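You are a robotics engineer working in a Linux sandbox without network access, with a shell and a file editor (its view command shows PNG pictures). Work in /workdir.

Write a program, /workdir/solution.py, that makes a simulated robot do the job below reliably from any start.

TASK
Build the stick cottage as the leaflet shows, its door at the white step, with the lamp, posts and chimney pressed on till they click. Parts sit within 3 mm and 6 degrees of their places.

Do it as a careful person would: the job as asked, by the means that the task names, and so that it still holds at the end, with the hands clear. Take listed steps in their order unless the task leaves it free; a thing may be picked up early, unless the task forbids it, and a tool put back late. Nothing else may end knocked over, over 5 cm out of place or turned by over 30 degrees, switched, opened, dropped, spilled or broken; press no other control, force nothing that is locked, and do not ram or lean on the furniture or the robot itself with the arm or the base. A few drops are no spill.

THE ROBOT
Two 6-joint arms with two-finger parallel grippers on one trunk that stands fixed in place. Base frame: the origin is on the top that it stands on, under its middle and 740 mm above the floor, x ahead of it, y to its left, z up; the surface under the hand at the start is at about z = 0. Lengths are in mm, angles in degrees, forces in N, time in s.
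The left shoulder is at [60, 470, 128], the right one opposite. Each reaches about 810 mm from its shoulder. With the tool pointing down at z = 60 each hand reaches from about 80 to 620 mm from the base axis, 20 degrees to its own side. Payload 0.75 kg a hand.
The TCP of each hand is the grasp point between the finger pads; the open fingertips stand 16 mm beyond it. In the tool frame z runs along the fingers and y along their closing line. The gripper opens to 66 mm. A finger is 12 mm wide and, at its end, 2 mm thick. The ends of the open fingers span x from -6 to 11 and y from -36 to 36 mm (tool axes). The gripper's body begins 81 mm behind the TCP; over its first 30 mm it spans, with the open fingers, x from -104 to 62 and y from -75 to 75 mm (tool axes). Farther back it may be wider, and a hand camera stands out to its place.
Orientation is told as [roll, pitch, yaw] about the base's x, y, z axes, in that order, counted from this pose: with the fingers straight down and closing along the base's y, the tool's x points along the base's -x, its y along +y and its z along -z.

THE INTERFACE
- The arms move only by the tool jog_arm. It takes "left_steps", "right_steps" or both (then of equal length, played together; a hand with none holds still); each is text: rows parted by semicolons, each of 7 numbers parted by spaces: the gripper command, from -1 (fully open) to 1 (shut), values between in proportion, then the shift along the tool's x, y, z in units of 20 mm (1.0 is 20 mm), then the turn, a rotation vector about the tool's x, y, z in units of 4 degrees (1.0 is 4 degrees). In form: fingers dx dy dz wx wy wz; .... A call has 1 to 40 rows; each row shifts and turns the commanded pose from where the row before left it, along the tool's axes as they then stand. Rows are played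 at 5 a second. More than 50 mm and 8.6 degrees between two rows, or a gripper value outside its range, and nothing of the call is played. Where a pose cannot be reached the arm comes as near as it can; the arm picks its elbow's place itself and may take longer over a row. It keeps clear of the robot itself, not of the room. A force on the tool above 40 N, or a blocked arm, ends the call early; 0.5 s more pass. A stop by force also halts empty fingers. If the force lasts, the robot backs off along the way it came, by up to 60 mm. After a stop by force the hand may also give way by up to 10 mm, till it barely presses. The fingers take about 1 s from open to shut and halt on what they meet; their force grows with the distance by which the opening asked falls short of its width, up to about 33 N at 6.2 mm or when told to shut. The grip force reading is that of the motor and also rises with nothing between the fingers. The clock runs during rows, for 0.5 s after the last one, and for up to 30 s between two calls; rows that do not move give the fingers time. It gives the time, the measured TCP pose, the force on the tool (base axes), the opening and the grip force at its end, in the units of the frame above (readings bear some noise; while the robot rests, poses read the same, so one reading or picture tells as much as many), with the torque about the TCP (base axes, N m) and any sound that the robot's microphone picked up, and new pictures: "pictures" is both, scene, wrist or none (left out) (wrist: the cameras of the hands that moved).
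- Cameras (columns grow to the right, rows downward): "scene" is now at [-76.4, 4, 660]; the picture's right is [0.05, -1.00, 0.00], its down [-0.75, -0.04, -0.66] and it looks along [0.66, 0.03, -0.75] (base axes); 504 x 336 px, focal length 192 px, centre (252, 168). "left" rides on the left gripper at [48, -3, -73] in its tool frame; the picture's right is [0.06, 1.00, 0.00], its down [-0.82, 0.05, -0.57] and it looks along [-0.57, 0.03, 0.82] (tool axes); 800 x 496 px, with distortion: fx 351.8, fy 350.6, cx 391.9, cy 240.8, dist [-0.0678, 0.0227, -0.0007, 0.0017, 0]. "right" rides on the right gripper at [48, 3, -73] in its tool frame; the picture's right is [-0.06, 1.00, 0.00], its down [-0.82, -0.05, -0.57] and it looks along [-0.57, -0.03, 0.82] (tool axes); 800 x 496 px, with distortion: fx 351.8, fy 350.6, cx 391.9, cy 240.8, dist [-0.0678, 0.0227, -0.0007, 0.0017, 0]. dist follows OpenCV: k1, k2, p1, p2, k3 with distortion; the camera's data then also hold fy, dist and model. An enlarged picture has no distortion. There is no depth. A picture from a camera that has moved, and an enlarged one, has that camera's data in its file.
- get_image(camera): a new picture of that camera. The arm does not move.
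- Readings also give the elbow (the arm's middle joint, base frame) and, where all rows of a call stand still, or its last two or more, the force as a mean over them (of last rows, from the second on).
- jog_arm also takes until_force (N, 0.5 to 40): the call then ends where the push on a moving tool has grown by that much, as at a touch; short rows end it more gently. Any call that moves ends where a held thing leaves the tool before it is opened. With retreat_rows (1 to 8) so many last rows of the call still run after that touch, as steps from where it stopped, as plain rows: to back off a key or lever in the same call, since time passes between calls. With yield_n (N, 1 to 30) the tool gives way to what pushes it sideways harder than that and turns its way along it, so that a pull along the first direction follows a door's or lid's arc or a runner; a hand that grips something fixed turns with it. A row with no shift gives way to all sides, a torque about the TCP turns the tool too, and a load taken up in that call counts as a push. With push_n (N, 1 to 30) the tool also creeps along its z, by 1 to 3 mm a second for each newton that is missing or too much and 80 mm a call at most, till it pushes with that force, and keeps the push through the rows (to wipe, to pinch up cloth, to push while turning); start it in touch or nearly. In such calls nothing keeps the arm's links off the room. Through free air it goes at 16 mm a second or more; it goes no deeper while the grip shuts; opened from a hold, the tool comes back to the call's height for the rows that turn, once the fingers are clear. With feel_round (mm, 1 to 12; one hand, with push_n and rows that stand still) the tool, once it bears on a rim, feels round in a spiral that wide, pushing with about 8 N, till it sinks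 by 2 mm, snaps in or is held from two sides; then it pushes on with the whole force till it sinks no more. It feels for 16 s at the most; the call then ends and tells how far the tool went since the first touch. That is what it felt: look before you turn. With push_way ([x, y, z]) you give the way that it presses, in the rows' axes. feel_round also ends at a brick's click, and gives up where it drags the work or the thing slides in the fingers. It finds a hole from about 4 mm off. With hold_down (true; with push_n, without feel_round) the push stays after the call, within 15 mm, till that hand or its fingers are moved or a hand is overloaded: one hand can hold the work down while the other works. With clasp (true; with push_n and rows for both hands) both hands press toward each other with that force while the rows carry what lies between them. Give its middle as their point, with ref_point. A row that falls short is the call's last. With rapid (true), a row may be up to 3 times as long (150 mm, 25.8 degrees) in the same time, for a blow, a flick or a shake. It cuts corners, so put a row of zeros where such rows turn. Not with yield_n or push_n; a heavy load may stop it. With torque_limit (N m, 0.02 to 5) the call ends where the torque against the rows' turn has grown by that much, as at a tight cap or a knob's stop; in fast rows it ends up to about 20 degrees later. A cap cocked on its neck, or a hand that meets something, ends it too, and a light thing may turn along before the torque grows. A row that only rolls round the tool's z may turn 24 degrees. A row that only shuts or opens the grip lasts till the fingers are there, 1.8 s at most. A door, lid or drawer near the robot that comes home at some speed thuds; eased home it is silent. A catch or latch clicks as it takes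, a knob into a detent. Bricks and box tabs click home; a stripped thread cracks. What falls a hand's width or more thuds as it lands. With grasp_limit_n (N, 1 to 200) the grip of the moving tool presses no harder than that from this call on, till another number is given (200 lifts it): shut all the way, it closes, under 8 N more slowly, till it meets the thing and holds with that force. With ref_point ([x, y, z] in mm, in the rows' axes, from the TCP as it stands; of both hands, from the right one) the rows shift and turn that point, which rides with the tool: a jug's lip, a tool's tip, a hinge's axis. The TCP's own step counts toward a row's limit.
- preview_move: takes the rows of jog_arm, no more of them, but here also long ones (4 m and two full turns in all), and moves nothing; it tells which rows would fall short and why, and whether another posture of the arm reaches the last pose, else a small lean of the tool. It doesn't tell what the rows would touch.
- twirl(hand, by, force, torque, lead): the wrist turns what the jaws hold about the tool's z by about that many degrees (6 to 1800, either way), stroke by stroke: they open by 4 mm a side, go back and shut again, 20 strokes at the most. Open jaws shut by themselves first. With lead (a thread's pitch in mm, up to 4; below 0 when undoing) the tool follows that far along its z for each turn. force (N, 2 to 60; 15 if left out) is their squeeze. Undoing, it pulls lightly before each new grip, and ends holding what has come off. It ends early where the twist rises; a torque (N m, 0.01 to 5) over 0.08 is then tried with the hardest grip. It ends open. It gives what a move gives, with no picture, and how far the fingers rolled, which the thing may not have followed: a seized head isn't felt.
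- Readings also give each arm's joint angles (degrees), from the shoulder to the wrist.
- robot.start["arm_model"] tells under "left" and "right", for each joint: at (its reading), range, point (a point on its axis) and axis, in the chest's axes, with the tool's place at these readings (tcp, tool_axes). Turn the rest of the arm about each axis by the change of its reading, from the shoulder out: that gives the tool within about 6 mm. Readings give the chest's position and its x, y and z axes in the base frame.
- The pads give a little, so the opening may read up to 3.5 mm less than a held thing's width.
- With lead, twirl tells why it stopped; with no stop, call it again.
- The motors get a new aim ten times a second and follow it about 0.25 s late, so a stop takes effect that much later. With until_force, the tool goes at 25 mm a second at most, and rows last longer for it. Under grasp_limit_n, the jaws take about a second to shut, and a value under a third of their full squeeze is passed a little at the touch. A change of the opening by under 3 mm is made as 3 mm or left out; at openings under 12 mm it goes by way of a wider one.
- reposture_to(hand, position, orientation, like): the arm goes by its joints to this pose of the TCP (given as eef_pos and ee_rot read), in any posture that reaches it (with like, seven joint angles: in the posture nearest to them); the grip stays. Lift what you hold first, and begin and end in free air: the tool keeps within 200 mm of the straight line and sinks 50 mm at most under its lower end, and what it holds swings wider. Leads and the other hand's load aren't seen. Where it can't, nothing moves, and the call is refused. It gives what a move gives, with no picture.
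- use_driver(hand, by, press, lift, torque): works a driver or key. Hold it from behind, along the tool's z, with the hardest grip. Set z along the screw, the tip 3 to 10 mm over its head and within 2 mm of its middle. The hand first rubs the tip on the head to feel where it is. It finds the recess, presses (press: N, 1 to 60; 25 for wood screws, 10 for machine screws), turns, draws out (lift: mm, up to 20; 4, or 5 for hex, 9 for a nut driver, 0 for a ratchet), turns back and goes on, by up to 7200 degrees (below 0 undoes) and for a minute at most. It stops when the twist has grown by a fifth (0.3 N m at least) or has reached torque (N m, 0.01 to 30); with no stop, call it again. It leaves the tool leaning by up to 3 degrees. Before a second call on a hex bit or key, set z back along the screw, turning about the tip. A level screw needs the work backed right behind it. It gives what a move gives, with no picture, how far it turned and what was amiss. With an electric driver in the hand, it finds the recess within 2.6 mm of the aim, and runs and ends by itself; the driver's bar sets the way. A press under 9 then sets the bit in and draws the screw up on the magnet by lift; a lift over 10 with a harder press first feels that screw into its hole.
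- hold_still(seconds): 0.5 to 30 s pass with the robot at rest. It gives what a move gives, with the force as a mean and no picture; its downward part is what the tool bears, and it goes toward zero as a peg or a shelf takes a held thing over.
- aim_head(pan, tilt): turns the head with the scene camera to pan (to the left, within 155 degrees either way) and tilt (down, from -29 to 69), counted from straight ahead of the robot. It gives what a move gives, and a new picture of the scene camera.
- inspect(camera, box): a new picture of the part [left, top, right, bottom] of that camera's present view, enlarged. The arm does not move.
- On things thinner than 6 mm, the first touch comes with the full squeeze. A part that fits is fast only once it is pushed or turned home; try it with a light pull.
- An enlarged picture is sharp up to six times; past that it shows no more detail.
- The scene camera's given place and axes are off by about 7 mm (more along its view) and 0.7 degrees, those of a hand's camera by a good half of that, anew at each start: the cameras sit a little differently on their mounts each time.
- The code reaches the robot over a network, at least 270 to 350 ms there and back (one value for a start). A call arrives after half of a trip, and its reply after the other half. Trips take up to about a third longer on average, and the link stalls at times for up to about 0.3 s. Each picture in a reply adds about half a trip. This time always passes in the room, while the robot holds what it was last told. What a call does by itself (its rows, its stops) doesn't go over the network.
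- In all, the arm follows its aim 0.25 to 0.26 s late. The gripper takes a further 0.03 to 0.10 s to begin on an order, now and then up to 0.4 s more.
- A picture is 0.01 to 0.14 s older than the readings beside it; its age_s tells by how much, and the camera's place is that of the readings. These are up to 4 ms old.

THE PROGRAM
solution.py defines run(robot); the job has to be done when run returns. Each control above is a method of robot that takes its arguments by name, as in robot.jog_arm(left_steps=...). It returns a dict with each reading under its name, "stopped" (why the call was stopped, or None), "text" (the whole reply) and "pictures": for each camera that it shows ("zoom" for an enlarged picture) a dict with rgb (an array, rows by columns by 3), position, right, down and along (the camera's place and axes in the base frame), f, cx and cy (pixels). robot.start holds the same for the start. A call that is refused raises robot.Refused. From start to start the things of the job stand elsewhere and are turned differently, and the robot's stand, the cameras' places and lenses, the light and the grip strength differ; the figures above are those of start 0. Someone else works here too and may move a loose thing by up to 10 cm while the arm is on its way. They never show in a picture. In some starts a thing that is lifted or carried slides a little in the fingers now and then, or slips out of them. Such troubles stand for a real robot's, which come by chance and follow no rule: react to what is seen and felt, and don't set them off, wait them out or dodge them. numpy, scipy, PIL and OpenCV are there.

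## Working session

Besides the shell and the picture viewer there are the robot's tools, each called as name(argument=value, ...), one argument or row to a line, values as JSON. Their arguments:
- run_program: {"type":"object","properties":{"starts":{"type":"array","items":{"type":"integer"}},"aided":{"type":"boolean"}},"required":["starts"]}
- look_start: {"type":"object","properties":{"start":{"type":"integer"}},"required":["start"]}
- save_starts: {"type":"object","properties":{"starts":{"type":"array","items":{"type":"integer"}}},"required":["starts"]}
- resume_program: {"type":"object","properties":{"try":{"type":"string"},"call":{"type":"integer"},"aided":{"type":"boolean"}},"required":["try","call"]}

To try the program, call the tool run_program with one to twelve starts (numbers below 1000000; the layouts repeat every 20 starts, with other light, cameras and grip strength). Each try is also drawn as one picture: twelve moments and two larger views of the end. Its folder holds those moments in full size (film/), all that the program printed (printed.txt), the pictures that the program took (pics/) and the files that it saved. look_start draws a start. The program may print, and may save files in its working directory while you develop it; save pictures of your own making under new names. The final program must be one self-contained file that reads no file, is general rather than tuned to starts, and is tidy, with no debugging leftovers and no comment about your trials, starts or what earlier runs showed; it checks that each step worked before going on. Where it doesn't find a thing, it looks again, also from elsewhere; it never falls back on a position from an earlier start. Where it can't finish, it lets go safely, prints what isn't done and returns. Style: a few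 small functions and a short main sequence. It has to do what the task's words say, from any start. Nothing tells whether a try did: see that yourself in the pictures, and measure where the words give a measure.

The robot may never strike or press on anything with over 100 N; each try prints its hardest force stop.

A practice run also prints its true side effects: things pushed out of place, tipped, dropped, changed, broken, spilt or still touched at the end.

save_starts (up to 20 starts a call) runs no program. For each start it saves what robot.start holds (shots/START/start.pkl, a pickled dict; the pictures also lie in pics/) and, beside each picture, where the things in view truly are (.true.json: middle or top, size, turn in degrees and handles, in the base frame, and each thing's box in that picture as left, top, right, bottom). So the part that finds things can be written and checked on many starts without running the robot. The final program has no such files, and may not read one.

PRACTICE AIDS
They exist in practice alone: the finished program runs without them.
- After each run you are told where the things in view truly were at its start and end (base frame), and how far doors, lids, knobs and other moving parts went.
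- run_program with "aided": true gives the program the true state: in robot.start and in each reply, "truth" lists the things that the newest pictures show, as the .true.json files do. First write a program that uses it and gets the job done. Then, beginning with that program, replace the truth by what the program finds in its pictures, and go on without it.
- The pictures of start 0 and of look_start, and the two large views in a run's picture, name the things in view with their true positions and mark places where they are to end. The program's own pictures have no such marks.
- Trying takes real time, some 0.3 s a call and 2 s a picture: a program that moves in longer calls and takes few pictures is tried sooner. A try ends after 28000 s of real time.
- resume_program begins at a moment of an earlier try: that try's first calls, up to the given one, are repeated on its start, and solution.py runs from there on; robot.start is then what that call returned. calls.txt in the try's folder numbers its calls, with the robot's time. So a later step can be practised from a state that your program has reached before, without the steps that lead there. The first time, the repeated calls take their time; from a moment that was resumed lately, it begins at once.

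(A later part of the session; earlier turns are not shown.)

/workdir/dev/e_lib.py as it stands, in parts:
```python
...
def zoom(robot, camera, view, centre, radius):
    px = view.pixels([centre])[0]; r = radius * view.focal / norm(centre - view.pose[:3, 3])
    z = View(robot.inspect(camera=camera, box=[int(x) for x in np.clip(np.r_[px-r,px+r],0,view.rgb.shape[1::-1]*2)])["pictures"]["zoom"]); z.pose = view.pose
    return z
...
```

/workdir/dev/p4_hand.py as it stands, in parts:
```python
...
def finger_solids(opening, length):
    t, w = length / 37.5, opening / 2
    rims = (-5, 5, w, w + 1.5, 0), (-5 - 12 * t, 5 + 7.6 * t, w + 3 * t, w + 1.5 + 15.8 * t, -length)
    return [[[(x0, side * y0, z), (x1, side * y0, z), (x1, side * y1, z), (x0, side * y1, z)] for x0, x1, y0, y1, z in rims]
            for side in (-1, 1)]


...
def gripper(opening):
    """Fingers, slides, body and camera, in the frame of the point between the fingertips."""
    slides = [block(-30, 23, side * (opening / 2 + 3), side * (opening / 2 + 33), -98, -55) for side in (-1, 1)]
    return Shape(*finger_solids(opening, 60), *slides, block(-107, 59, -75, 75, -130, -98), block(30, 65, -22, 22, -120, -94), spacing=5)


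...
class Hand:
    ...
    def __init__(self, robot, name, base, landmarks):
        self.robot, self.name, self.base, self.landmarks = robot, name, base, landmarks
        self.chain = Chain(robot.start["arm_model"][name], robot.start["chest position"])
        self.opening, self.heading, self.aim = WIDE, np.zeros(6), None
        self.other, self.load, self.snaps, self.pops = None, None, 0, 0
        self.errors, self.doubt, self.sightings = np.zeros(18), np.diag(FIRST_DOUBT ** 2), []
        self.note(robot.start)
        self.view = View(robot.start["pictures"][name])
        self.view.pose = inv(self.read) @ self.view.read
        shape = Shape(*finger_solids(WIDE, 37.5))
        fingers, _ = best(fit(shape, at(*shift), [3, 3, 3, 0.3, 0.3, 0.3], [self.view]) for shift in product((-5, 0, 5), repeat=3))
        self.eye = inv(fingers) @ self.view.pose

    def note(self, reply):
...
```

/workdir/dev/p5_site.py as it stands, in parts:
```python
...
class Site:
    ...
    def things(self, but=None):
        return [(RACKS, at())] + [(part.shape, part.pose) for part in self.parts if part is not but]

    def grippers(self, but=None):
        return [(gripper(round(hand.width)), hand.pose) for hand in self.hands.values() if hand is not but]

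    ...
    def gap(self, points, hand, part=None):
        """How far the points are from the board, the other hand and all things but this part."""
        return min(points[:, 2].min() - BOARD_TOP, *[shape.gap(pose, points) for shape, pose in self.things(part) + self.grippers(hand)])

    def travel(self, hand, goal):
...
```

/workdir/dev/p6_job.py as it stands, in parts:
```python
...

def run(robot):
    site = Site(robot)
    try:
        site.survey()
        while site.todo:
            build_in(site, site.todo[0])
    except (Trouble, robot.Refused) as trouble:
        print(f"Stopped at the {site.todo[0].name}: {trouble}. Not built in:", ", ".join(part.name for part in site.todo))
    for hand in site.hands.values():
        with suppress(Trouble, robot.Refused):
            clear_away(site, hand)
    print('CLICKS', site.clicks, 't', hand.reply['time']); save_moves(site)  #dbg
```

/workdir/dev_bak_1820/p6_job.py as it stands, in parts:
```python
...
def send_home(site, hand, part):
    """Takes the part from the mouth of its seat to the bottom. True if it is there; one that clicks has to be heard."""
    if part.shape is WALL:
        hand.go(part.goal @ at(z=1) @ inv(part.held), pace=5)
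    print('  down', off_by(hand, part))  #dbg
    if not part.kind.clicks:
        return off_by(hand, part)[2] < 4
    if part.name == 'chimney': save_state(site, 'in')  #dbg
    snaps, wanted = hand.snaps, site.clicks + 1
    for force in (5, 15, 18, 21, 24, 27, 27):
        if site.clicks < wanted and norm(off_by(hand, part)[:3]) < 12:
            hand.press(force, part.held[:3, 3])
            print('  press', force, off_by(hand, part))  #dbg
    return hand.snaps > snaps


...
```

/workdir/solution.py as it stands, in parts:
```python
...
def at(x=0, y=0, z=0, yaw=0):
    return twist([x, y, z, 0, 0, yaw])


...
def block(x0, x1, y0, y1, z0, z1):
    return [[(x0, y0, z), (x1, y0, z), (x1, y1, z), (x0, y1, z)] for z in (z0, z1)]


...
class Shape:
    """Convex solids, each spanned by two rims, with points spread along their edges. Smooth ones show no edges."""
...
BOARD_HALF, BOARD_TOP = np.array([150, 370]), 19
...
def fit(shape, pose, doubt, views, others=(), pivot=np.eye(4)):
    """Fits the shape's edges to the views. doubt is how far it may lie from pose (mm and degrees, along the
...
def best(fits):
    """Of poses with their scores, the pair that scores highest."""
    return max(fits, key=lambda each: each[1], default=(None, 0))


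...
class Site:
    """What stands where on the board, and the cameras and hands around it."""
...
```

```bash
cd /workdir; cat > /tmp/v/sheet.py <<'E'
import cv2,glob,numpy as np
fs=sorted(glob.glob('/workdir/runs/003_start0/pics/*zoom.png'))
I=[cv2.resize(cv2.imread(f),(600,400)) for f in fs]
cv2.imwrite('/tmp/v/leaf_sheet.png',np.vstack([np.hstack(I[:3]),np.hstack(I[3:6])]))
print(fs)
E
./py /tmp/v/sheet.py
```

```text
['/workdir/runs/003_start0/pics/004_zoom.png', '/workdir/runs/003_start0/pics/005_zoom.png', '/workdir/runs/003_start0/pics/006_zoom.png', '/workdir/runs/003_start0/pics/007_zoom.png', '/workdir/runs/003_start0/pics/008_zoom.png', '/workdir/runs/003_start0/pics/009_zoom.png']
```

View /tmp/v/leaf_sheet.png

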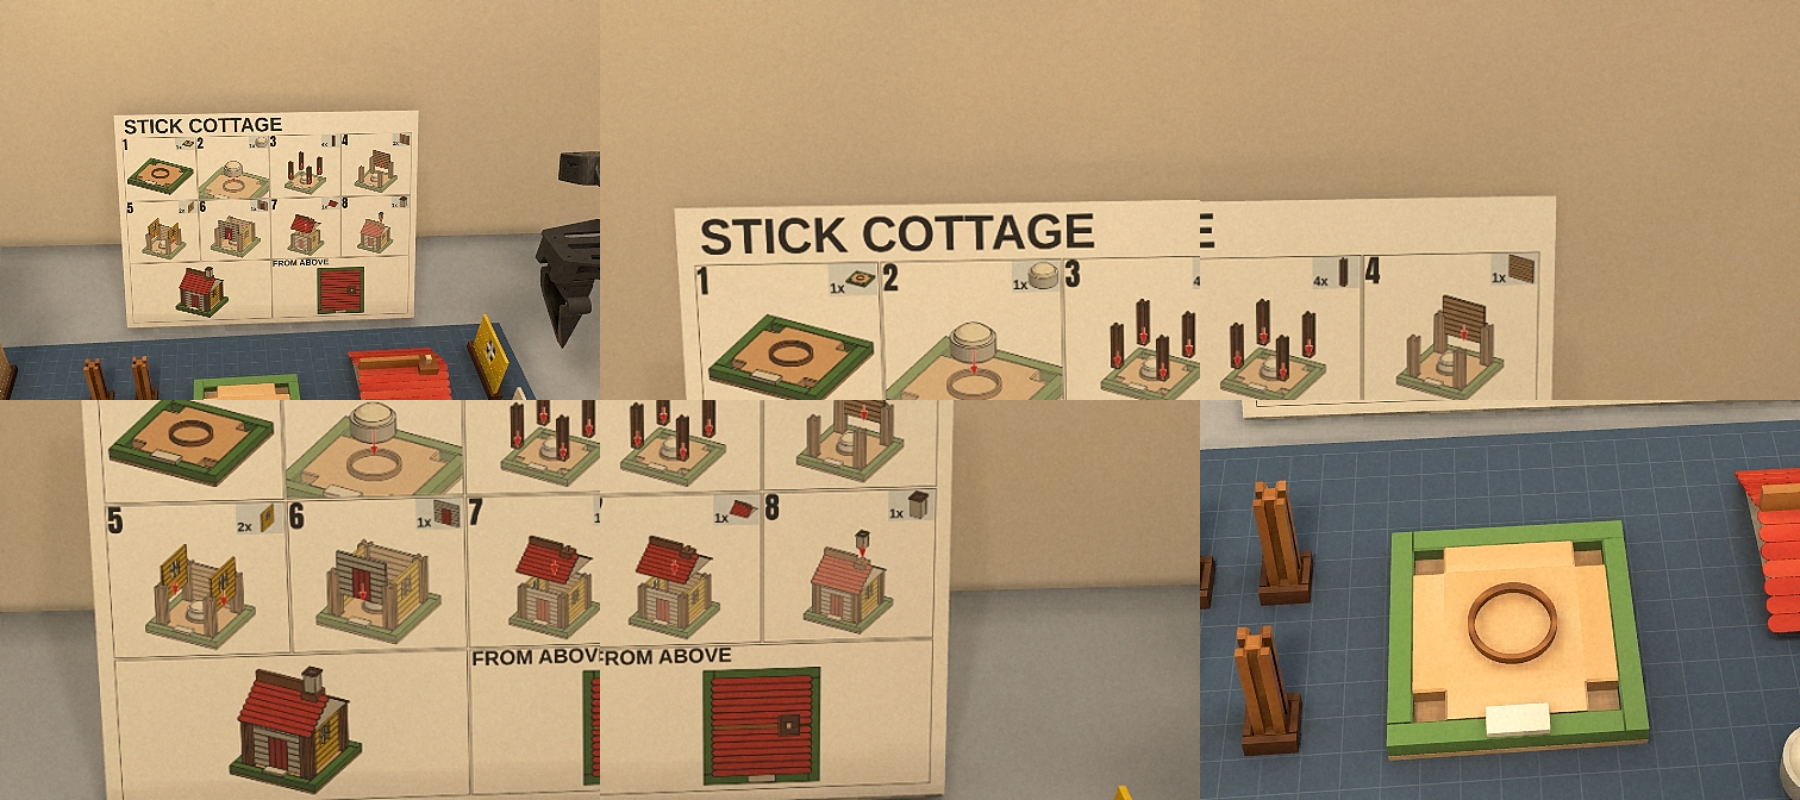

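```bash
cd /workdir; python3 - <<'E'
p='dev/p6_job.py'
s=open(p).read()
old='''        print(f"Stopped at the {site.todo[0].name}: {trouble}. Not built in:", ", ".join(part.name for part in site.todo))
'''
new=old+'''    if not site.todo and site.clicks < CLICKS:
        print(f"All parts are at their places, but only {site.clicks} of the {CLICKS} clicks were heard to hold.")
'''
assert old in s
s=s.replace(old,new)
s=s.replace('''def run(robot):
    site = Site(robot)
''','''def run(robot):
    site = Site(robot)
    wanted = sum(part.kind.clicks for part in site.todo)
''').replace("site.clicks < CLICKS","site.clicks < wanted").replace("of the {CLICKS} clicks","of the {wanted} clicks")
open(p,'w').write(s)
E
cat > mkfinal <<'E'
#!/usr/bin/env python3
import re
parts=[open(f'/workdir/dev/{n}.py').read() for n in ('p1_geometry','p2_shapes','p3_vision','p4_hand','p5_site','p6_job')]
text='\n\n\n'.join('\n'.join(l for l in p.split('\n') if not l.rstrip().endswith('#dbg')).strip('\n') for p in parts)+'\n'
open('/workdir/solution.py','w').write(text)
compile(text,'solution.py','exec')
print(len(text.split('\n')),'lines; longest',max(map(len,text.split('\n'))))
E
chmod +x mkfinal; ./mkfinal; grep -n "dbg\|print" solution.py
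cat > /tmp/v/lint.py <<'E'
import ast,builtins,collections,symtable
src=open('/workdir/solution.py').read()
tree=ast.parse(src)
# names defined at module level and never used
loads=collections.Counter(n.id for n in ast.walk(tree) if isinstance(n,ast.Name) and isinstance(n.ctx,ast.Load))
attrs=collections.Counter(n.attr for n in ast.walk(tree) if isinstance(n,ast.Attribute) and isinstance(n.ctx,ast.Load))
top=symtable.symtable(src,'s','exec')
G={s.get_name() for s in top.get_symbols() if s.is_assigned() or s.is_imported() or s.is_namespace()}
print('unused globals',[g for g in G if not loads[g]])
def walk(t):
    for s in t.get_symbols():
        if s.is_global() and s.get_name() not in G and not hasattr(builtins,s.get_name()): print('undefined',s.get_name(),t.get_name())
    for c in t.get_children(): walk(c)
walk(top)
for f in ast.walk(tree):
    if isinstance(f,ast.FunctionDef):
        L={n.id for n in ast.walk(f) if isinstance(n,ast.Name) and isinstance(n.ctx,ast.Load)}
        S={n.id for n in ast.walk(f) if isinstance(n,ast.Name) and isinstance(n.ctx,ast.Store)}|{a.arg for a in f.args.args}
        if S-L-{'_'}: print('unused in',f.name,S-L-{'_'})
        if not loads[f.name] and not attrs[f.name]: print('never called',f.name)
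print('attrs stored never read',{n.attr for n in ast.walk(tree) if isinstance(n,ast.Attribute) and isinstance(n.ctx,ast.Store)}-set(attrs))
print([ (i+1,len(l)) for i,l in enumerate(src.split('\n')) if len(l)>130])
E
./py /tmp/v/lint.py
```

```text
1067 lines; longest 137
4:from the table). The cameras find their own place from the grid printed on the board, and the parts
180:    """Pieces of the printed grid: rays to their points, the piece of each point, and the board axis
1038:            print(f"Looking again, for with the {part.name} {setback}.")
1061:        print(f"Stopped at the {site.todo[0].name}: {trouble}. Not built in:", ", ".join(part.name for part in site.todo))
1063:        print(f"All parts are at their places, but only {site.clicks} of the {wanted} clicks were heard to hold.")
unused globals ['run']
never called run
never called __init__
never called __init__
never called __init__
never called __init__
never called __init__
never called __init__
never called __init__
attrs stored never read set()
[(429, 137), (489, 131), (751, 137)]
```

```bash
cd /workdir; python3 - <<'E'
def sub(p,a,b):
    s=open(p).read(); assert a in s,(p,a); open(p,'w').write(s.replace(a,b))
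sub('dev/p4_hand.py','''    return Shape(*finger_solids(opening, 60), *slides, block(-107, 59, -75, 75, -130, -98), block(30, 65, -22, 22, -120, -94), spacing=5)
''','''    body, camera = block(-107, 59, -75, 75, -130, -98), block(30, 65, -22, 22, -120, -94)
    return Shape(*finger_solids(opening, 60), *slides, body, camera, spacing=5)
''')
sub('dev/p4_hand.py','''        fingers, _ = best(fit(shape, at(*shift), [3, 3, 3, 0.3, 0.3, 0.3], [self.view]) for shift in product((-5, 0, 5), repeat=3))
''','''        fingers, _ = best(fit(shape, at(*shift), [3, 3, 3, 0.3, 0.3, 0.3], [self.view])
                          for shift in product((-5, 0, 5), repeat=3))
''')
sub('dev/p5_site.py','''        return min(points[:, 2].min() - BOARD_TOP, *[shape.gap(pose, points) for shape, pose in self.things(part) + self.grippers(hand)])
''','''        others = self.things(part) + self.grippers(hand)
        return min(points[:, 2].min() - BOARD_TOP, *[shape.gap(pose, points) for shape, pose in others])
''')
E
./mkfinal; ./py /tmp/v/lint.py | tail -2; sed -n 825,1075p solution.py; cp -r dev dev_bak_2140; cp solution.py dev_bak_2140/final.py
```

```text
1070 lines; longest 128
attrs stored never read set()
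[]
                    for pose in (home, *search(view, part.shape, turns, others))]
            pose, share = best(each for each in fits if misfit(view, part.shape, each[0], others) < 0.1)
            if share > 0.45:
                part.pose = level(pose, BOARD_TOP)
                return
        raise Trouble(f"the {part.name} is not seen standing on the board")

    def add(self, part):
        """From now on the part moves with its base, unless it is to bear another."""
        self.todo.remove(part)
        if all(other.base is not part for other in self.todo):
            self.parts.remove(part)
            part.base.shape = Shape(*part.base.shape.solids, *[moved(part.place, solid) for solid in part.shape.solids])


# ---------------------------------------------------------------- the job

def plan(site, hand, part):
    """The most upright grasp with which the arm reaches the part and its place, and the place as it is then turned."""
    kind = part.kind
    for lean in range(0, 60, 5):
        found = []
        for grasp in (kind.grasp(yaw, lean) for yaw in kind.yaws):
            start = part.pose @ grasp
            if hand.elbow_at(at(z=55) @ start) < 35 or site.gap(moved(start, gripper(kind.width + 20).points), hand, part) < 4:
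                continue
            for place in (part.place @ at(yaw=turn) for turn in kind.turns):
                end = part.base.pose @ place @ grasp
                elbow = hand.elbow_at(at(z=kind.depth + 16) @ end)
                if elbow >= 40 and site.gap(moved(end, gripper(kind.width + 12).points), hand, part) > 1:
                    found.append((norm(step(start, end)[3:]) / 90 + end[0, 0] + start[0, 0] / 2 - elbow / 30, grasp, place))
        if found:
            return min(found, key=lambda each: each[0])[1:]
    raise Trouble("the arm reaches it with no grasp")


def check_grip(hand, part):
    if not max(part.kind.width - 4, 0.6) < hand.width < part.kind.width + 2:
        raise Setback("it is not in the fingers")


def descend(hand, goal, height):
    """Settles at this height over the goal, and goes straight down to it."""
    for _ in range(4):
        hand.come_in(at(z=height) @ goal, (0, 0, -1))
        miss = apart(hand.pose, goal)
        if norm(miss[:2]) < 1.2:
            break
    hand.go(at(z=miss[2]) @ hand.pose, pace=6)


def take(site, hand, part):
    """Picks the part up and notes how it sits in the fingers."""
    part.grasp, part.place = plan(site, hand, part)
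    hand.grip(part.kind.width + 20)
    height = part.shape.corners[:, 2].max() - part.grasp[2, 3] + 10
    site.travel(hand, at(z=height + 10) @ part.pose @ part.grasp)
    site.spot(hand, part, 3)
    descend(hand, part.pose @ part.grasp, height)
    site.spot(hand, part, 1)
    hand.grip(0)
    check_grip(hand, part)
    part.home = part.pose
    part.pose = fit(part.shape, part.pose, [1.5, 1.5, 0.3, 1, 1, 1.5], [hand.look()], site.around(part))[0]
    hand.load, part.held = part, inv(hand.pose) @ part.pose
    hand.go(at(z=20) @ hand.pose, pace=6)


def release(hand):
    """Opens the fingers a little and draws them back."""
    hand.grip(hand.load.kind.width + 12)
    hand.load = None
    hand.go(hand.pose @ at(z=-45), pace=8)


def measure(site, hand, part, hanging=True):
    """Looks where the part's base is, and how the part has slid and turned between the flat pads."""
    check_grip(hand, part)
    part.pose = hand.pose @ part.held
    views = site.views(hand, moved(part.pose, [0, 0, 10]))
    site.track(part.base, views)
    pads = at(z=-part.kind.reach)
    slid = step(pads, part.held @ part.grasp @ pads) * [1, 0.5, 1, 0, 1, 0]
    expected = hand.pose @ pads @ twist(slid) @ inv(part.grasp @ pads)
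    play, drops = (2, (0, 4, 8, 12, -4)) if hanging else (0.2, (0,))
    fits = [fit(part.shape, expected @ at(z=-drop), [play, 0.5, play, 0.6, 3, 0.6], views, site.around(part), part.grasp @ pads)
            for drop in drops]
    part.pose, share = best((pose, share - norm(step(expected, pose)) / 300) for pose, share in fits)
    if share < 0.35:
        raise Setback("it is not made out in the fingers")
    part.held = inv(hand.pose) @ part.pose


def off_by(hand, part):
    """How far the held part is from its place, by the arm's readings."""
    return apart(part.goal, hand.pose @ part.held)


def way_in(part):
    """The poses through which a part goes into the mouth of its seat. A wall goes in corner by corner."""
    top = part.goal @ at(z=part.kind.depth)
    if part.shape is not WALL:
        return [top @ at(z=4), top @ at(z=-5)]
    side = 1 if part.held[0, 0] > 0 else -1
    tilted = [top @ twist([side * x, 0, z, 0, side * 5, 0]) @ at(-side * 40.5) for x, z in ((39, 4), (41.2, -8))]
    return [*tilted, top @ at(z=-12)]


def line_up(site, hand, part):
    """Brings the part just over its seat, till the cameras find it there."""
    def miss():
        return apart(hand.pose @ part.held, way_in(part)[0])

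    measure(site, hand, part)
    way = apart(*way_in(part)[:2])[:3]
    change = miss()
    for attempt in range(16):
        hand.come_in(shifted(hand.pose @ part.held, change) @ inv(part.held), way / norm(way))
        limit = np.array([1, 1, 3, 1.3, 1.3, 1.3]) * (0.6 + 0.03 * attempt) * (1 if part.shape in (WALL, ROOF) else 1.4)
        if (abs(miss()) < limit).all():
            measure(site, hand, part)
            if (abs(miss()) < limit).all():
                return
        change = miss() * np.where(abs(miss()) > limit, np.where(abs(miss()) > 2 * limit, 1, 0.75), [0.5, 0.5, 0.5, 0, 0, 0])
    raise Setback("the hand does not settle over its seat")


def enter(hand, part):
    """Lowers the lined-up part into the mouth of its seat, and slides it lightly about while it hangs on the edge."""
    first, *rest = way_in(part)
    off = at(z=first[2, 3] - part.pose[2, 3]) @ part.pose @ inv(first)
    hand.go(*[off @ pose @ inv(part.held) for pose in rest], pace=2.5)
    for i in range(1, 8):
        height = off_by(hand, part)[2]
        if height < part.kind.caught - 0.5:
            return
        aside = 0.3 * np.sqrt(i) * np.array([np.cos(2.4 * i), np.sin(2.4 * i)])
        hand.go(part.goal @ at(*aside, height - 1.3) @ inv(part.held), pace=1)


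def is_caught(site, hand, part):
    """Whether the cameras find the part in the mouth of its seat; a wall has to be in both grooves."""
    measure(site, hand, part, hanging=False)
    if part.shape is WALL:
        ends = moved(inv(part.goal) @ part.pose, [(-40.5, 0, 0), (40.5, 0, 0)])
        return abs(ends[:, 1]).max() < 2.2 and ends[:, 2].max() < part.kind.depth - 4
    return off_by(hand, part)[2] < part.kind.caught


def send_home(site, hand, part, clicks):
    """Takes the part from the mouth of its seat to the bottom, pressing harder till so many clicks hold."""
    if part.shape is WALL:
        hand.go(part.goal @ at(z=1) @ inv(part.held), pace=5)
    for force in (5, 15, 18, 21, 24, 27, 27) * part.kind.clicks:
        if site.clicks < clicks and norm(off_by(hand, part)[:3]) < 12:
            hand.press(force, part.held[:3, 3])


def put(site, hand, part):
    """Carries the held part to its place, seats it and lets go. One that clicks has to be heard."""
    site.travel(hand, at(z=12) @ way_in(part)[0] @ inv(part.held))
    snaps, clicks = hand.snaps, site.clicks + 1
    for _ in range(8):
        line_up(site, hand, part)
        enter(hand, part)
        if part.kind.clicks and hand.snaps > snaps or is_caught(site, hand, part):
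            send_home(site, hand, part, clicks)
        if hand.snaps > snaps if part.kind.clicks else off_by(hand, part)[2] < min(part.kind.caught, 7):
            part.pose = part.goal
            return release(hand)
        hand.go(at(z=part.kind.depth + 16 - off_by(hand, part)[2]) @ hand.pose, pace=4)
    raise Trouble("it does not go into its seat")


def confirm(site, hand, part):
    """Whether the part, now let go, sits at its place."""
    views = site.views(hand, moved(part.pose, [0, 0, 30]))
    site.track(part.base, views)
    pose, share = fit(part.shape, part.goal, [1.5, 1.5, 2, 1.5, 1.5, 2], views, site.around(part))
    miss = step(part.goal, pose)
    if part.kind.clicks or share > 0.4 and norm(miss[:3]) < 3.5 and norm(miss[3:]) < 5:
        part.pose = part.goal
        return True
    if share < 0.4:
        raise Setback("it is not seen at its place")
    part.pose = pose
    return False


def recover(site, hand, part):
    """After a setback: looks for the part's base if the part is still held, and else for the part."""
    try:
        check_grip(hand, part)
    except Setback:
        hand.load = None
        hand.grip(part.kind.width + 20)
    if not hand.load:
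        return site.find(hand, part)
    site.stand_by(hand)
    try:
        site.track(part.base, site.views(hand, part.base.pose[:3, 3]))
    except Setback:
        site.find(hand, site.plot)


def build_in(site, part):
    hand = site.hands[part.hand]
    site.stand_by(hand.other)
    for _ in range(5):
        try:
            if not hand.load:
                take(site, hand, part)
            put(site, hand, part)
            if confirm(site, hand, part):
                return site.add(part)
        except Setback as setback:
            print(f"Looking again, for with the {part.name} {setback}.")
            recover(site, hand, part)
    raise Trouble("it could not be put in place")


def clear_away(site, hand):
    """Sets what the hand still holds down where it came from, and parks the hand."""
    if hand.load:
        goal = hand.load.home @ inv(hand.load.held)
        site.travel(hand, at(z=30) @ goal)
        descend(hand, goal, 18)
        release(hand)
    site.stand_by(hand)


def run(robot):
    site = Site(robot)
    wanted = sum(part.kind.clicks for part in site.todo)
    try:
        site.survey()
        while site.todo:
            build_in(site, site.todo[0])
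    except (Trouble, robot.Refused) as trouble:
        print(f"Stopped at the {site.todo[0].name}: {trouble}. Not built in:", ", ".join(part.name for part in site.todo))
    if not site.todo and site.clicks < wanted:
        print(f"All parts are at their places, but only {site.clicks} of the {wanted} clicks were heard to hold.")
    for hand in site.hands.values():
        with suppress(Trouble, robot.Refused):
            clear_away(site, hand)
```

```bash
cd /workdir; sed -i 's/print(f"Looking again, for with the {part.name} {setback}.")/print(f"Setback with the {part.name}: {setback}. Looking again.")/' dev/p6_job.py; ./mkfinal; grep -n "Setback with" solution.py; md5sum solution.py
```

```text
1070 lines; longest 128
1041:            print(f"Setback with the {part.name}: {setback}. Looking again.")
be82fa740f354dad6400b5facd6863e0  solution.py
```

run_program(
  starts=[5011,5012,5013,5014,5016,5017],
)

```text
start 5011: the program ran to its end; ended at 801 s after 387 calls; force stops 0; side effects: none; picture: runs/060_start5011/film.png
truly, at the start (base frame, mm): cottage plot middle [364.0, 30.0, 29.0], turned -90.0 degrees; plain wall middle [426.0, 335.0, 54.0], turned 0.0 degrees; window wall middle [309.0, 275.0, 54.0], turned 0.0 degrees; window wall middle [426.0, -285.0, 54.0], turned 0.0 degrees; door wall middle [309.0, -285.0, 54.0], turned 0.0 degrees; cottage roof middle [409.0, -165.0, 50.0], turned -90.0 degrees; battery puck lamp middle [274.0, -120.0, 32.0], turned -90.0 degrees; grooved post middle [319.0, 155.0, 59.0], turned -90.0 degrees; grooved post middle [409.0, 155.0, 59.0], turned -90.0 degrees; grooved post middle [319.0, 210.0, 59.0], turned -90.0 degrees; grooved post middle [409.0, 210.0, 59.0], turned -90.0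 degrees; chimney stack middle [274.0, -205.0, 34.0], turned -90.0 degrees; blue craft board middle [364.0, 30.0, 16.0], turned -90.0 degrees; stick cottage leaflet middle [641.0, 65.0, 133.0], turned -86.0 degrees
truly, at the end (base frame, mm): cottage plot middle [358.0, 31.0, 29.0], turned -91.0 degrees; plain wall middle [403.0, 30.0, 68.0], turned -90.0 degrees; window wall middle [359.0, 76.0, 68.0], turned -1.0 degrees; window wall middle [357.0, -14.0, 68.0], turned -1.0 degrees; door wall middle [313.0, 31.0, 68.0], turned 89.0 degrees; cottage roof middle [359.0, 32.0, 125.0], turned -90.0 degrees; battery puck lamp middle [358.0, 31.0, 46.0], turned -91.0 degrees; grooved post middle [312.0, -14.0, 63.0], turned -90.0 degrees; grooved post middle [402.0, -15.0, 63.0], turned -91.0 degrees; grooved post middle [313.0, 76.0, 63.0], turned -90.0 degrees; grooved post middle [403.0, 75.0, 63.0], turned -90.0 degrees; chimney stack middle [359.0, 1.0, 160.0], turned -91.0 degrees; blue craft board middle [364.0, 30.0, 16.0], turned -90.0 degrees; stick cottage leaflet middle [641.0, 65.0, 133.0], turned -86.0 degrees

start 5012: the program ran to its end; ended at 794 s after 395 calls; force stops 0; side effects: none; picture: runs/060_start5012/film.png
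truly, at the start (base frame, mm): cottage plot middle [367.0, 64.0, 29.0], turned -89.0 degrees; plain wall middle [422.0, 371.0, 54.0], turned 1.0 degrees; window wall middle [306.0, 308.0, 54.0], turned 1.0 degrees; window wall middle [437.0, -249.0, 54.0], turned 1.0 degrees; door wall middle [320.0, -252.0, 54.0], turned 1.0 degrees; cottage roof middle [417.0, -129.0, 50.0], turned -89.0 degrees; battery puck lamp middle [281.0, -88.0, 32.0], turned -89.0 degrees; grooved post middle [319.0, 188.0, 59.0], turned -89.0 degrees; grooved post middle [409.0, 191.0, 59.0], turned -89.0 degrees; grooved post middle [318.0, 243.0, 59.0], turned -89.0 degrees; grooved post middle [408.0, 246.0, 59.0], turned -89.0 degrees; chimney stack middle [283.0, -173.0, 34.0], turned -89.0 degrees; blue craft board middle [367.0, 64.0, 16.0], turned -89.0 degrees; stick cottage leaflet middle [646.0, 58.0, 133.0], turned -89.0 degrees
truly, at the end (base frame, mm): cottage plot middle [366.0, 65.0, 29.0], turned -88.0 degrees; plain wall middle [411.0, 67.0, 68.0], turned -88.0 degrees; window wall middle [364.0, 111.0, 68.0], turned 2.0 degrees; window wall middle [368.0, 20.0, 68.0], turned 2.0 degrees; door wall middle [321.0, 64.0, 68.0], turned 92.0 degrees; cottage roof middle [368.0, 65.0, 125.0], turned -88.0 degrees; battery puck lamp middle [366.0, 65.0, 46.0], turned -86.0 degrees; grooved post middle [323.0, 19.0, 63.0], turned -87.0 degrees; grooved post middle [413.0, 22.0, 63.0], turned -87.0 degrees; grooved post middle [320.0, 109.0, 63.0], turned -87.0 degrees; grooved post middle [409.0, 112.0, 63.0], turned -88.0 degrees; chimney stack middle [369.0, 34.0, 160.0], turned -89.0 degrees; blue craft board middle [367.0, 64.0, 16.0], turned -89.0 degrees; stick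 cottage leaflet middle [646.0, 58.0, 133.0], turned -89.0 degrees

start 5013: the program ran to its end; ended at 734 s after 368 calls; force stops 0; side effects: none; picture: runs/060_start5013/film.png
truly, at the start (base frame, mm): cottage plot middle [364.0, 80.0, 29.0], turned -90.0 degrees; plain wall middle [426.0, 385.0, 54.0], turned 0.0 degrees; window wall middle [309.0, 325.0, 54.0], turned 0.0 degrees; window wall middle [426.0, -235.0, 54.0], turned 0.0 degrees; door wall middle [309.0, -235.0, 54.0], turned 0.0 degrees; cottage roof middle [409.0, -115.0, 50.0], turned -90.0 degrees; battery puck lamp middle [274.0, -70.0, 32.0], turned -90.0 degrees; grooved post middle [319.0, 205.0, 59.0], turned -90.0 degrees; grooved post middle [409.0, 205.0, 59.0], turned -90.0 degrees; grooved post middle [319.0, 260.0, 59.0], turned -90.0 degrees; grooved post middle [409.0, 260.0, 59.0], turned -90.0 degrees; chimney stack middle [274.0, -155.0, 34.0], turned -90.0 degrees; blue craft board middle [364.0, 80.0, 16.0], turned -90.0 degrees; stick cottage leaflet middle [646.0, 179.0, 133.0], turned -89.0 degrees
truly, at the end (base frame, mm): cottage plot middle [362.0, 82.0, 29.0], turned -89.0 degrees; plain wall middle [407.0, 83.0, 68.0], turned 91.0 degrees; window wall middle [361.0, 127.0, 68.0], turned 1.0 degrees; window wall middle [364.0, 37.0, 68.0], turned 1.0 degrees; door wall middle [317.0, 81.0, 68.0], turned 91.0 degrees; cottage roof middle [363.0, 81.0, 125.0], turned -89.0 degrees; battery puck lamp middle [362.0, 82.0, 46.0], turned -88.0 degrees; grooved post middle [318.0, 36.0, 63.0], turned -88.0 degrees; grooved post middle [408.0, 38.0, 63.0], turned -89.0 degrees; grooved post middle [316.0, 126.0, 63.0], turned -88.0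 degrees; grooved post middle [406.0, 128.0, 63.0], turned -90.0 degrees; chimney stack middle [363.0, 50.0, 160.0], turned -88.0 degrees; blue craft board middle [364.0, 80.0, 16.0], turned -90.0 degrees; stick cottage leaflet middle [646.0, 179.0, 133.0], turned -89.0 degrees

start 5014: the program ran to its end; ended at 747 s after 365 calls; force stops 0; side effects: none; picture: runs/060_start5014/film.png
truly, at the start (base frame, mm): cottage plot middle [314.0, 30.0, 29.0], turned -90.0 degrees; plain wall middle [376.0, 335.0, 54.0], turned 0.0 degrees; window wall middle [259.0, 275.0, 54.0], turned 0.0 degrees; window wall middle [376.0, -285.0, 54.0], turned 0.0 degrees; door wall middle [259.0, -285.0, 54.0], turned 0.0 degrees; cottage roof middle [359.0, -165.0, 50.0], turned -90.0 degrees; battery puck lamp middle [224.0, -120.0, 32.0], turned -90.0 degrees; grooved post middle [269.0, 155.0, 59.0], turned -90.0 degrees; grooved post middle [359.0, 155.0, 59.0], turned -90.0 degrees; grooved post middle [269.0, 210.0, 59.0], turned -90.0 degrees; grooved post middle [359.0, 210.0, 59.0], turned -90.0 degrees; chimney stack middle [224.0, -205.0, 34.0], turned -90.0 degrees; blue craft board middle [314.0, 30.0, 16.0], turned -90.0 degrees; stick cottage leaflet middle [599.0, 37.0, 133.0], turned -90.0 degrees
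truly, at the end (base frame, mm): cottage plot middle [311.0, 42.0, 29.0], turned -90.0 degrees; plain wall middle [356.0, 42.0, 68.0], turned 90.0 degrees; window wall middle [311.0, 87.0, 68.0], turned 0.0 degrees; window wall middle [311.0, -2.0, 68.0], turned 0.0 degrees; door wall middle [266.0, 42.0, 68.0], turned 89.0 degrees; cottage roof middle [311.0, 43.0, 125.0], turned -90.0 degrees; battery puck lamp middle [311.0, 42.0, 46.0], turned -90.0 degrees; grooved post middle [266.0, -2.0, 63.0], turned -89.0 degrees; grooved post middle [356.0, -3.0, 63.0], turned -90.0 degrees; grooved post middle [266.0, 88.0, 63.0], turned -90.0 degrees; grooved post middle [356.0, 87.0, 63.0], turned -91.0 degrees; chimney stack middle [311.0, 12.0, 160.0], turned -90.0 degrees; blue craft board middle [314.0, 30.0, 16.0], turned -90.0 degrees; stick cottage leaflet middle [599.0, 37.0, 133.0], turned -90.0 degrees

start 5016: the program ran to its end; ended at 766 s after 372 calls; force stops 0; side effects: none; picture: runs/060_start5016/film.png
truly, at the start (base frame, mm): cottage plot middle [314.0, 30.0, 29.0], turned -90.0 degrees; plain wall middle [376.0, 335.0, 54.0], turned 0.0 degrees; window wall middle [259.0, 275.0, 54.0], turned 0.0 degrees; window wall middle [376.0, -285.0, 54.0], turned 0.0 degrees; door wall middle [259.0, -285.0, 54.0], turned 0.0 degrees; cottage roof middle [359.0, -165.0, 50.0], turned -90.0 degrees; battery puck lamp middle [224.0, -120.0, 32.0], turned -90.0 degrees; grooved post middle [269.0, 155.0, 59.0], turned -90.0 degrees; grooved post middle [359.0, 155.0, 59.0], turned -90.0 degrees; grooved post middle [269.0, 210.0, 59.0], turned -90.0 degrees; grooved post middle [359.0, 210.0, 59.0], turned -90.0 degrees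; chimney stack middle [224.0, -205.0, 34.0], turned -90.0 degrees; blue craft board middle [314.0, 30.0, 16.0], turned -90.0 degrees; stick cottage leaflet middle [585.0, 10.0, 133.0], turned -90.0 degrees
truly, at the end (base frame, mm): cottage plot middle [312.0, 35.0, 29.0], turned -90.0 degrees; plain wall middle [357.0, 35.0, 68.0], turned 90.0 degrees; window wall middle [313.0, 80.0, 68.0], turned 0.0 degrees; window wall middle [312.0, -10.0, 68.0], turned 0.0 degrees; door wall middle [267.0, 34.0, 68.0], turned 90.0 degrees; cottage roof middle [313.0, 35.0, 125.0], turned -91.0 degrees; battery puck lamp middle [312.0, 35.0, 46.0], turned -91.0 degrees; grooved post middle [267.0, -10.0, 63.0], turned -90.0 degrees; grooved post middle [357.0, -11.0, 63.0], turned -89.0 degrees; grooved post middle [267.0, 80.0, 63.0], turned -90.0 degrees; grooved post middle [357.0, 79.0, 63.0], turned -91.0 degrees; chimney stack middle [312.0, 4.0, 160.0], turned -91.0 degrees; blue craft board middle [314.0, 30.0, 16.0], turned -90.0 degrees; stick cottage leaflet middle [585.0, 10.0, 133.0], turned -90.0 degrees

start 5017: the program ran to its end; ended at 742 s after 384 calls; force stops 0; side effects: none; picture: runs/060_start5017/film.png
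truly, at the start (base frame, mm): cottage plot middle [314.0, 30.0, 29.0], turned -90.0 degrees; plain wall middle [376.0, 335.0, 54.0], turned 0.0 degrees; window wall middle [259.0, 275.0, 54.0], turned 0.0 degrees; window wall middle [376.0, -285.0, 54.0], turned 0.0 degrees; door wall middle [259.0, -285.0, 54.0], turned 0.0 degrees; cottage roof middle [359.0, -165.0, 50.0], turned -90.0 degrees; battery puck lamp middle [224.0, -120.0, 32.0], turned -90.0 degrees; grooved post middle [269.0, 155.0, 59.0], turned -90.0 degrees; grooved post middle [359.0, 155.0, 59.0], turned -90.0 degrees; grooved post middle [269.0, 210.0, 59.0], turned -90.0 degrees; grooved post middle [359.0, 210.0, 59.0], turned -90.0 degrees; chimney stack middle [224.0, -205.0, 34.0], turned -90.0 degrees; blue craft board middle [314.0, 30.0, 16.0], turned -90.0 degrees; stick cottage leaflet middle [590.0, 9.0, 133.0], turned -87.0 degrees
truly, at the end (base frame, mm): cottage plot middle [313.0, 33.0, 29.0], turned -91.0 degrees; plain wall middle [358.0, 32.0, 68.0], turned 89.0 degrees; window wall middle [314.0, 78.0, 68.0], turned -1.0 degrees; window wall middle [313.0, -12.0, 68.0], turned -1.0 degrees; door wall middle [268.0, 34.0, 68.0], turned 89.0 degrees; cottage roof middle [314.0, 34.0, 125.0], turned -91.0 degrees; battery puck lamp middle [313.0, 33.0, 46.0], turned -90.0 degrees; grooved post middle [268.0, -12.0, 63.0], turned -90.0 degrees; grooved post middle [358.0, -13.0, 63.0], turned -90.0 degrees; grooved post middle [269.0, 78.0, 63.0], turned -90.0 degrees; grooved post middle [359.0, 77.0, 63.0], turned -91.0 degrees; chimney stack middle [314.0, 3.0, 160.0], turned -90.0 degrees; blue craft board middle [314.0, 30.0, 16.0], turned -90.0 degrees; stick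 cottage leaflet middle [590.0, 9.0, 133.0], turned -87.0 degrees
```

```bash
cd /workdir; for d in runs/060_*; do echo "== $d"; cat $d/printed.txt; done; ls runs/060_start5012; head -30 runs/060_start5012/calls.txt | cut -c1-200; grep -c . runs/060_start5012/calls.txt
```

```text
== runs/060_start5011
== runs/060_start5012
== runs/060_start5013
== runs/060_start5014
== runs/060_start5016
== runs/060_start5017
calls.txt
film
film.png
pics
printed.txt
solution.py
1 2.2 s get_image
2 3.2 s get_image
3 9.3 s jog_arm
4 10.7 s jog_arm
5 11.1 s get_image
6 17.0 s jog_arm
7 18.4 s jog_arm
8 18.7 s get_image
9 19.5 s inspect
10 25.4 s jog_arm
11 28.9 s jog_arm
12 29.2 s get_image
13 33.8 s jog_arm
14 36.0 s jog_arm
15 36.4 s get_image
16 38.7 s jog_arm
17 39.1 s get_image
18 41.4 s jog_arm
19 45.2 s jog_arm
20 45.5 s get_image
21 46.1 s inspect
22 46.7 s inspect
23 51.4 s jog_arm
24 55.4 s jog_arm
25 59.5 s jog_arm
26 59.8 s get_image
27 60.4 s inspect
28 60.9 s inspect
29 65.6 s jog_arm
30 65.9 s get_image
395
```

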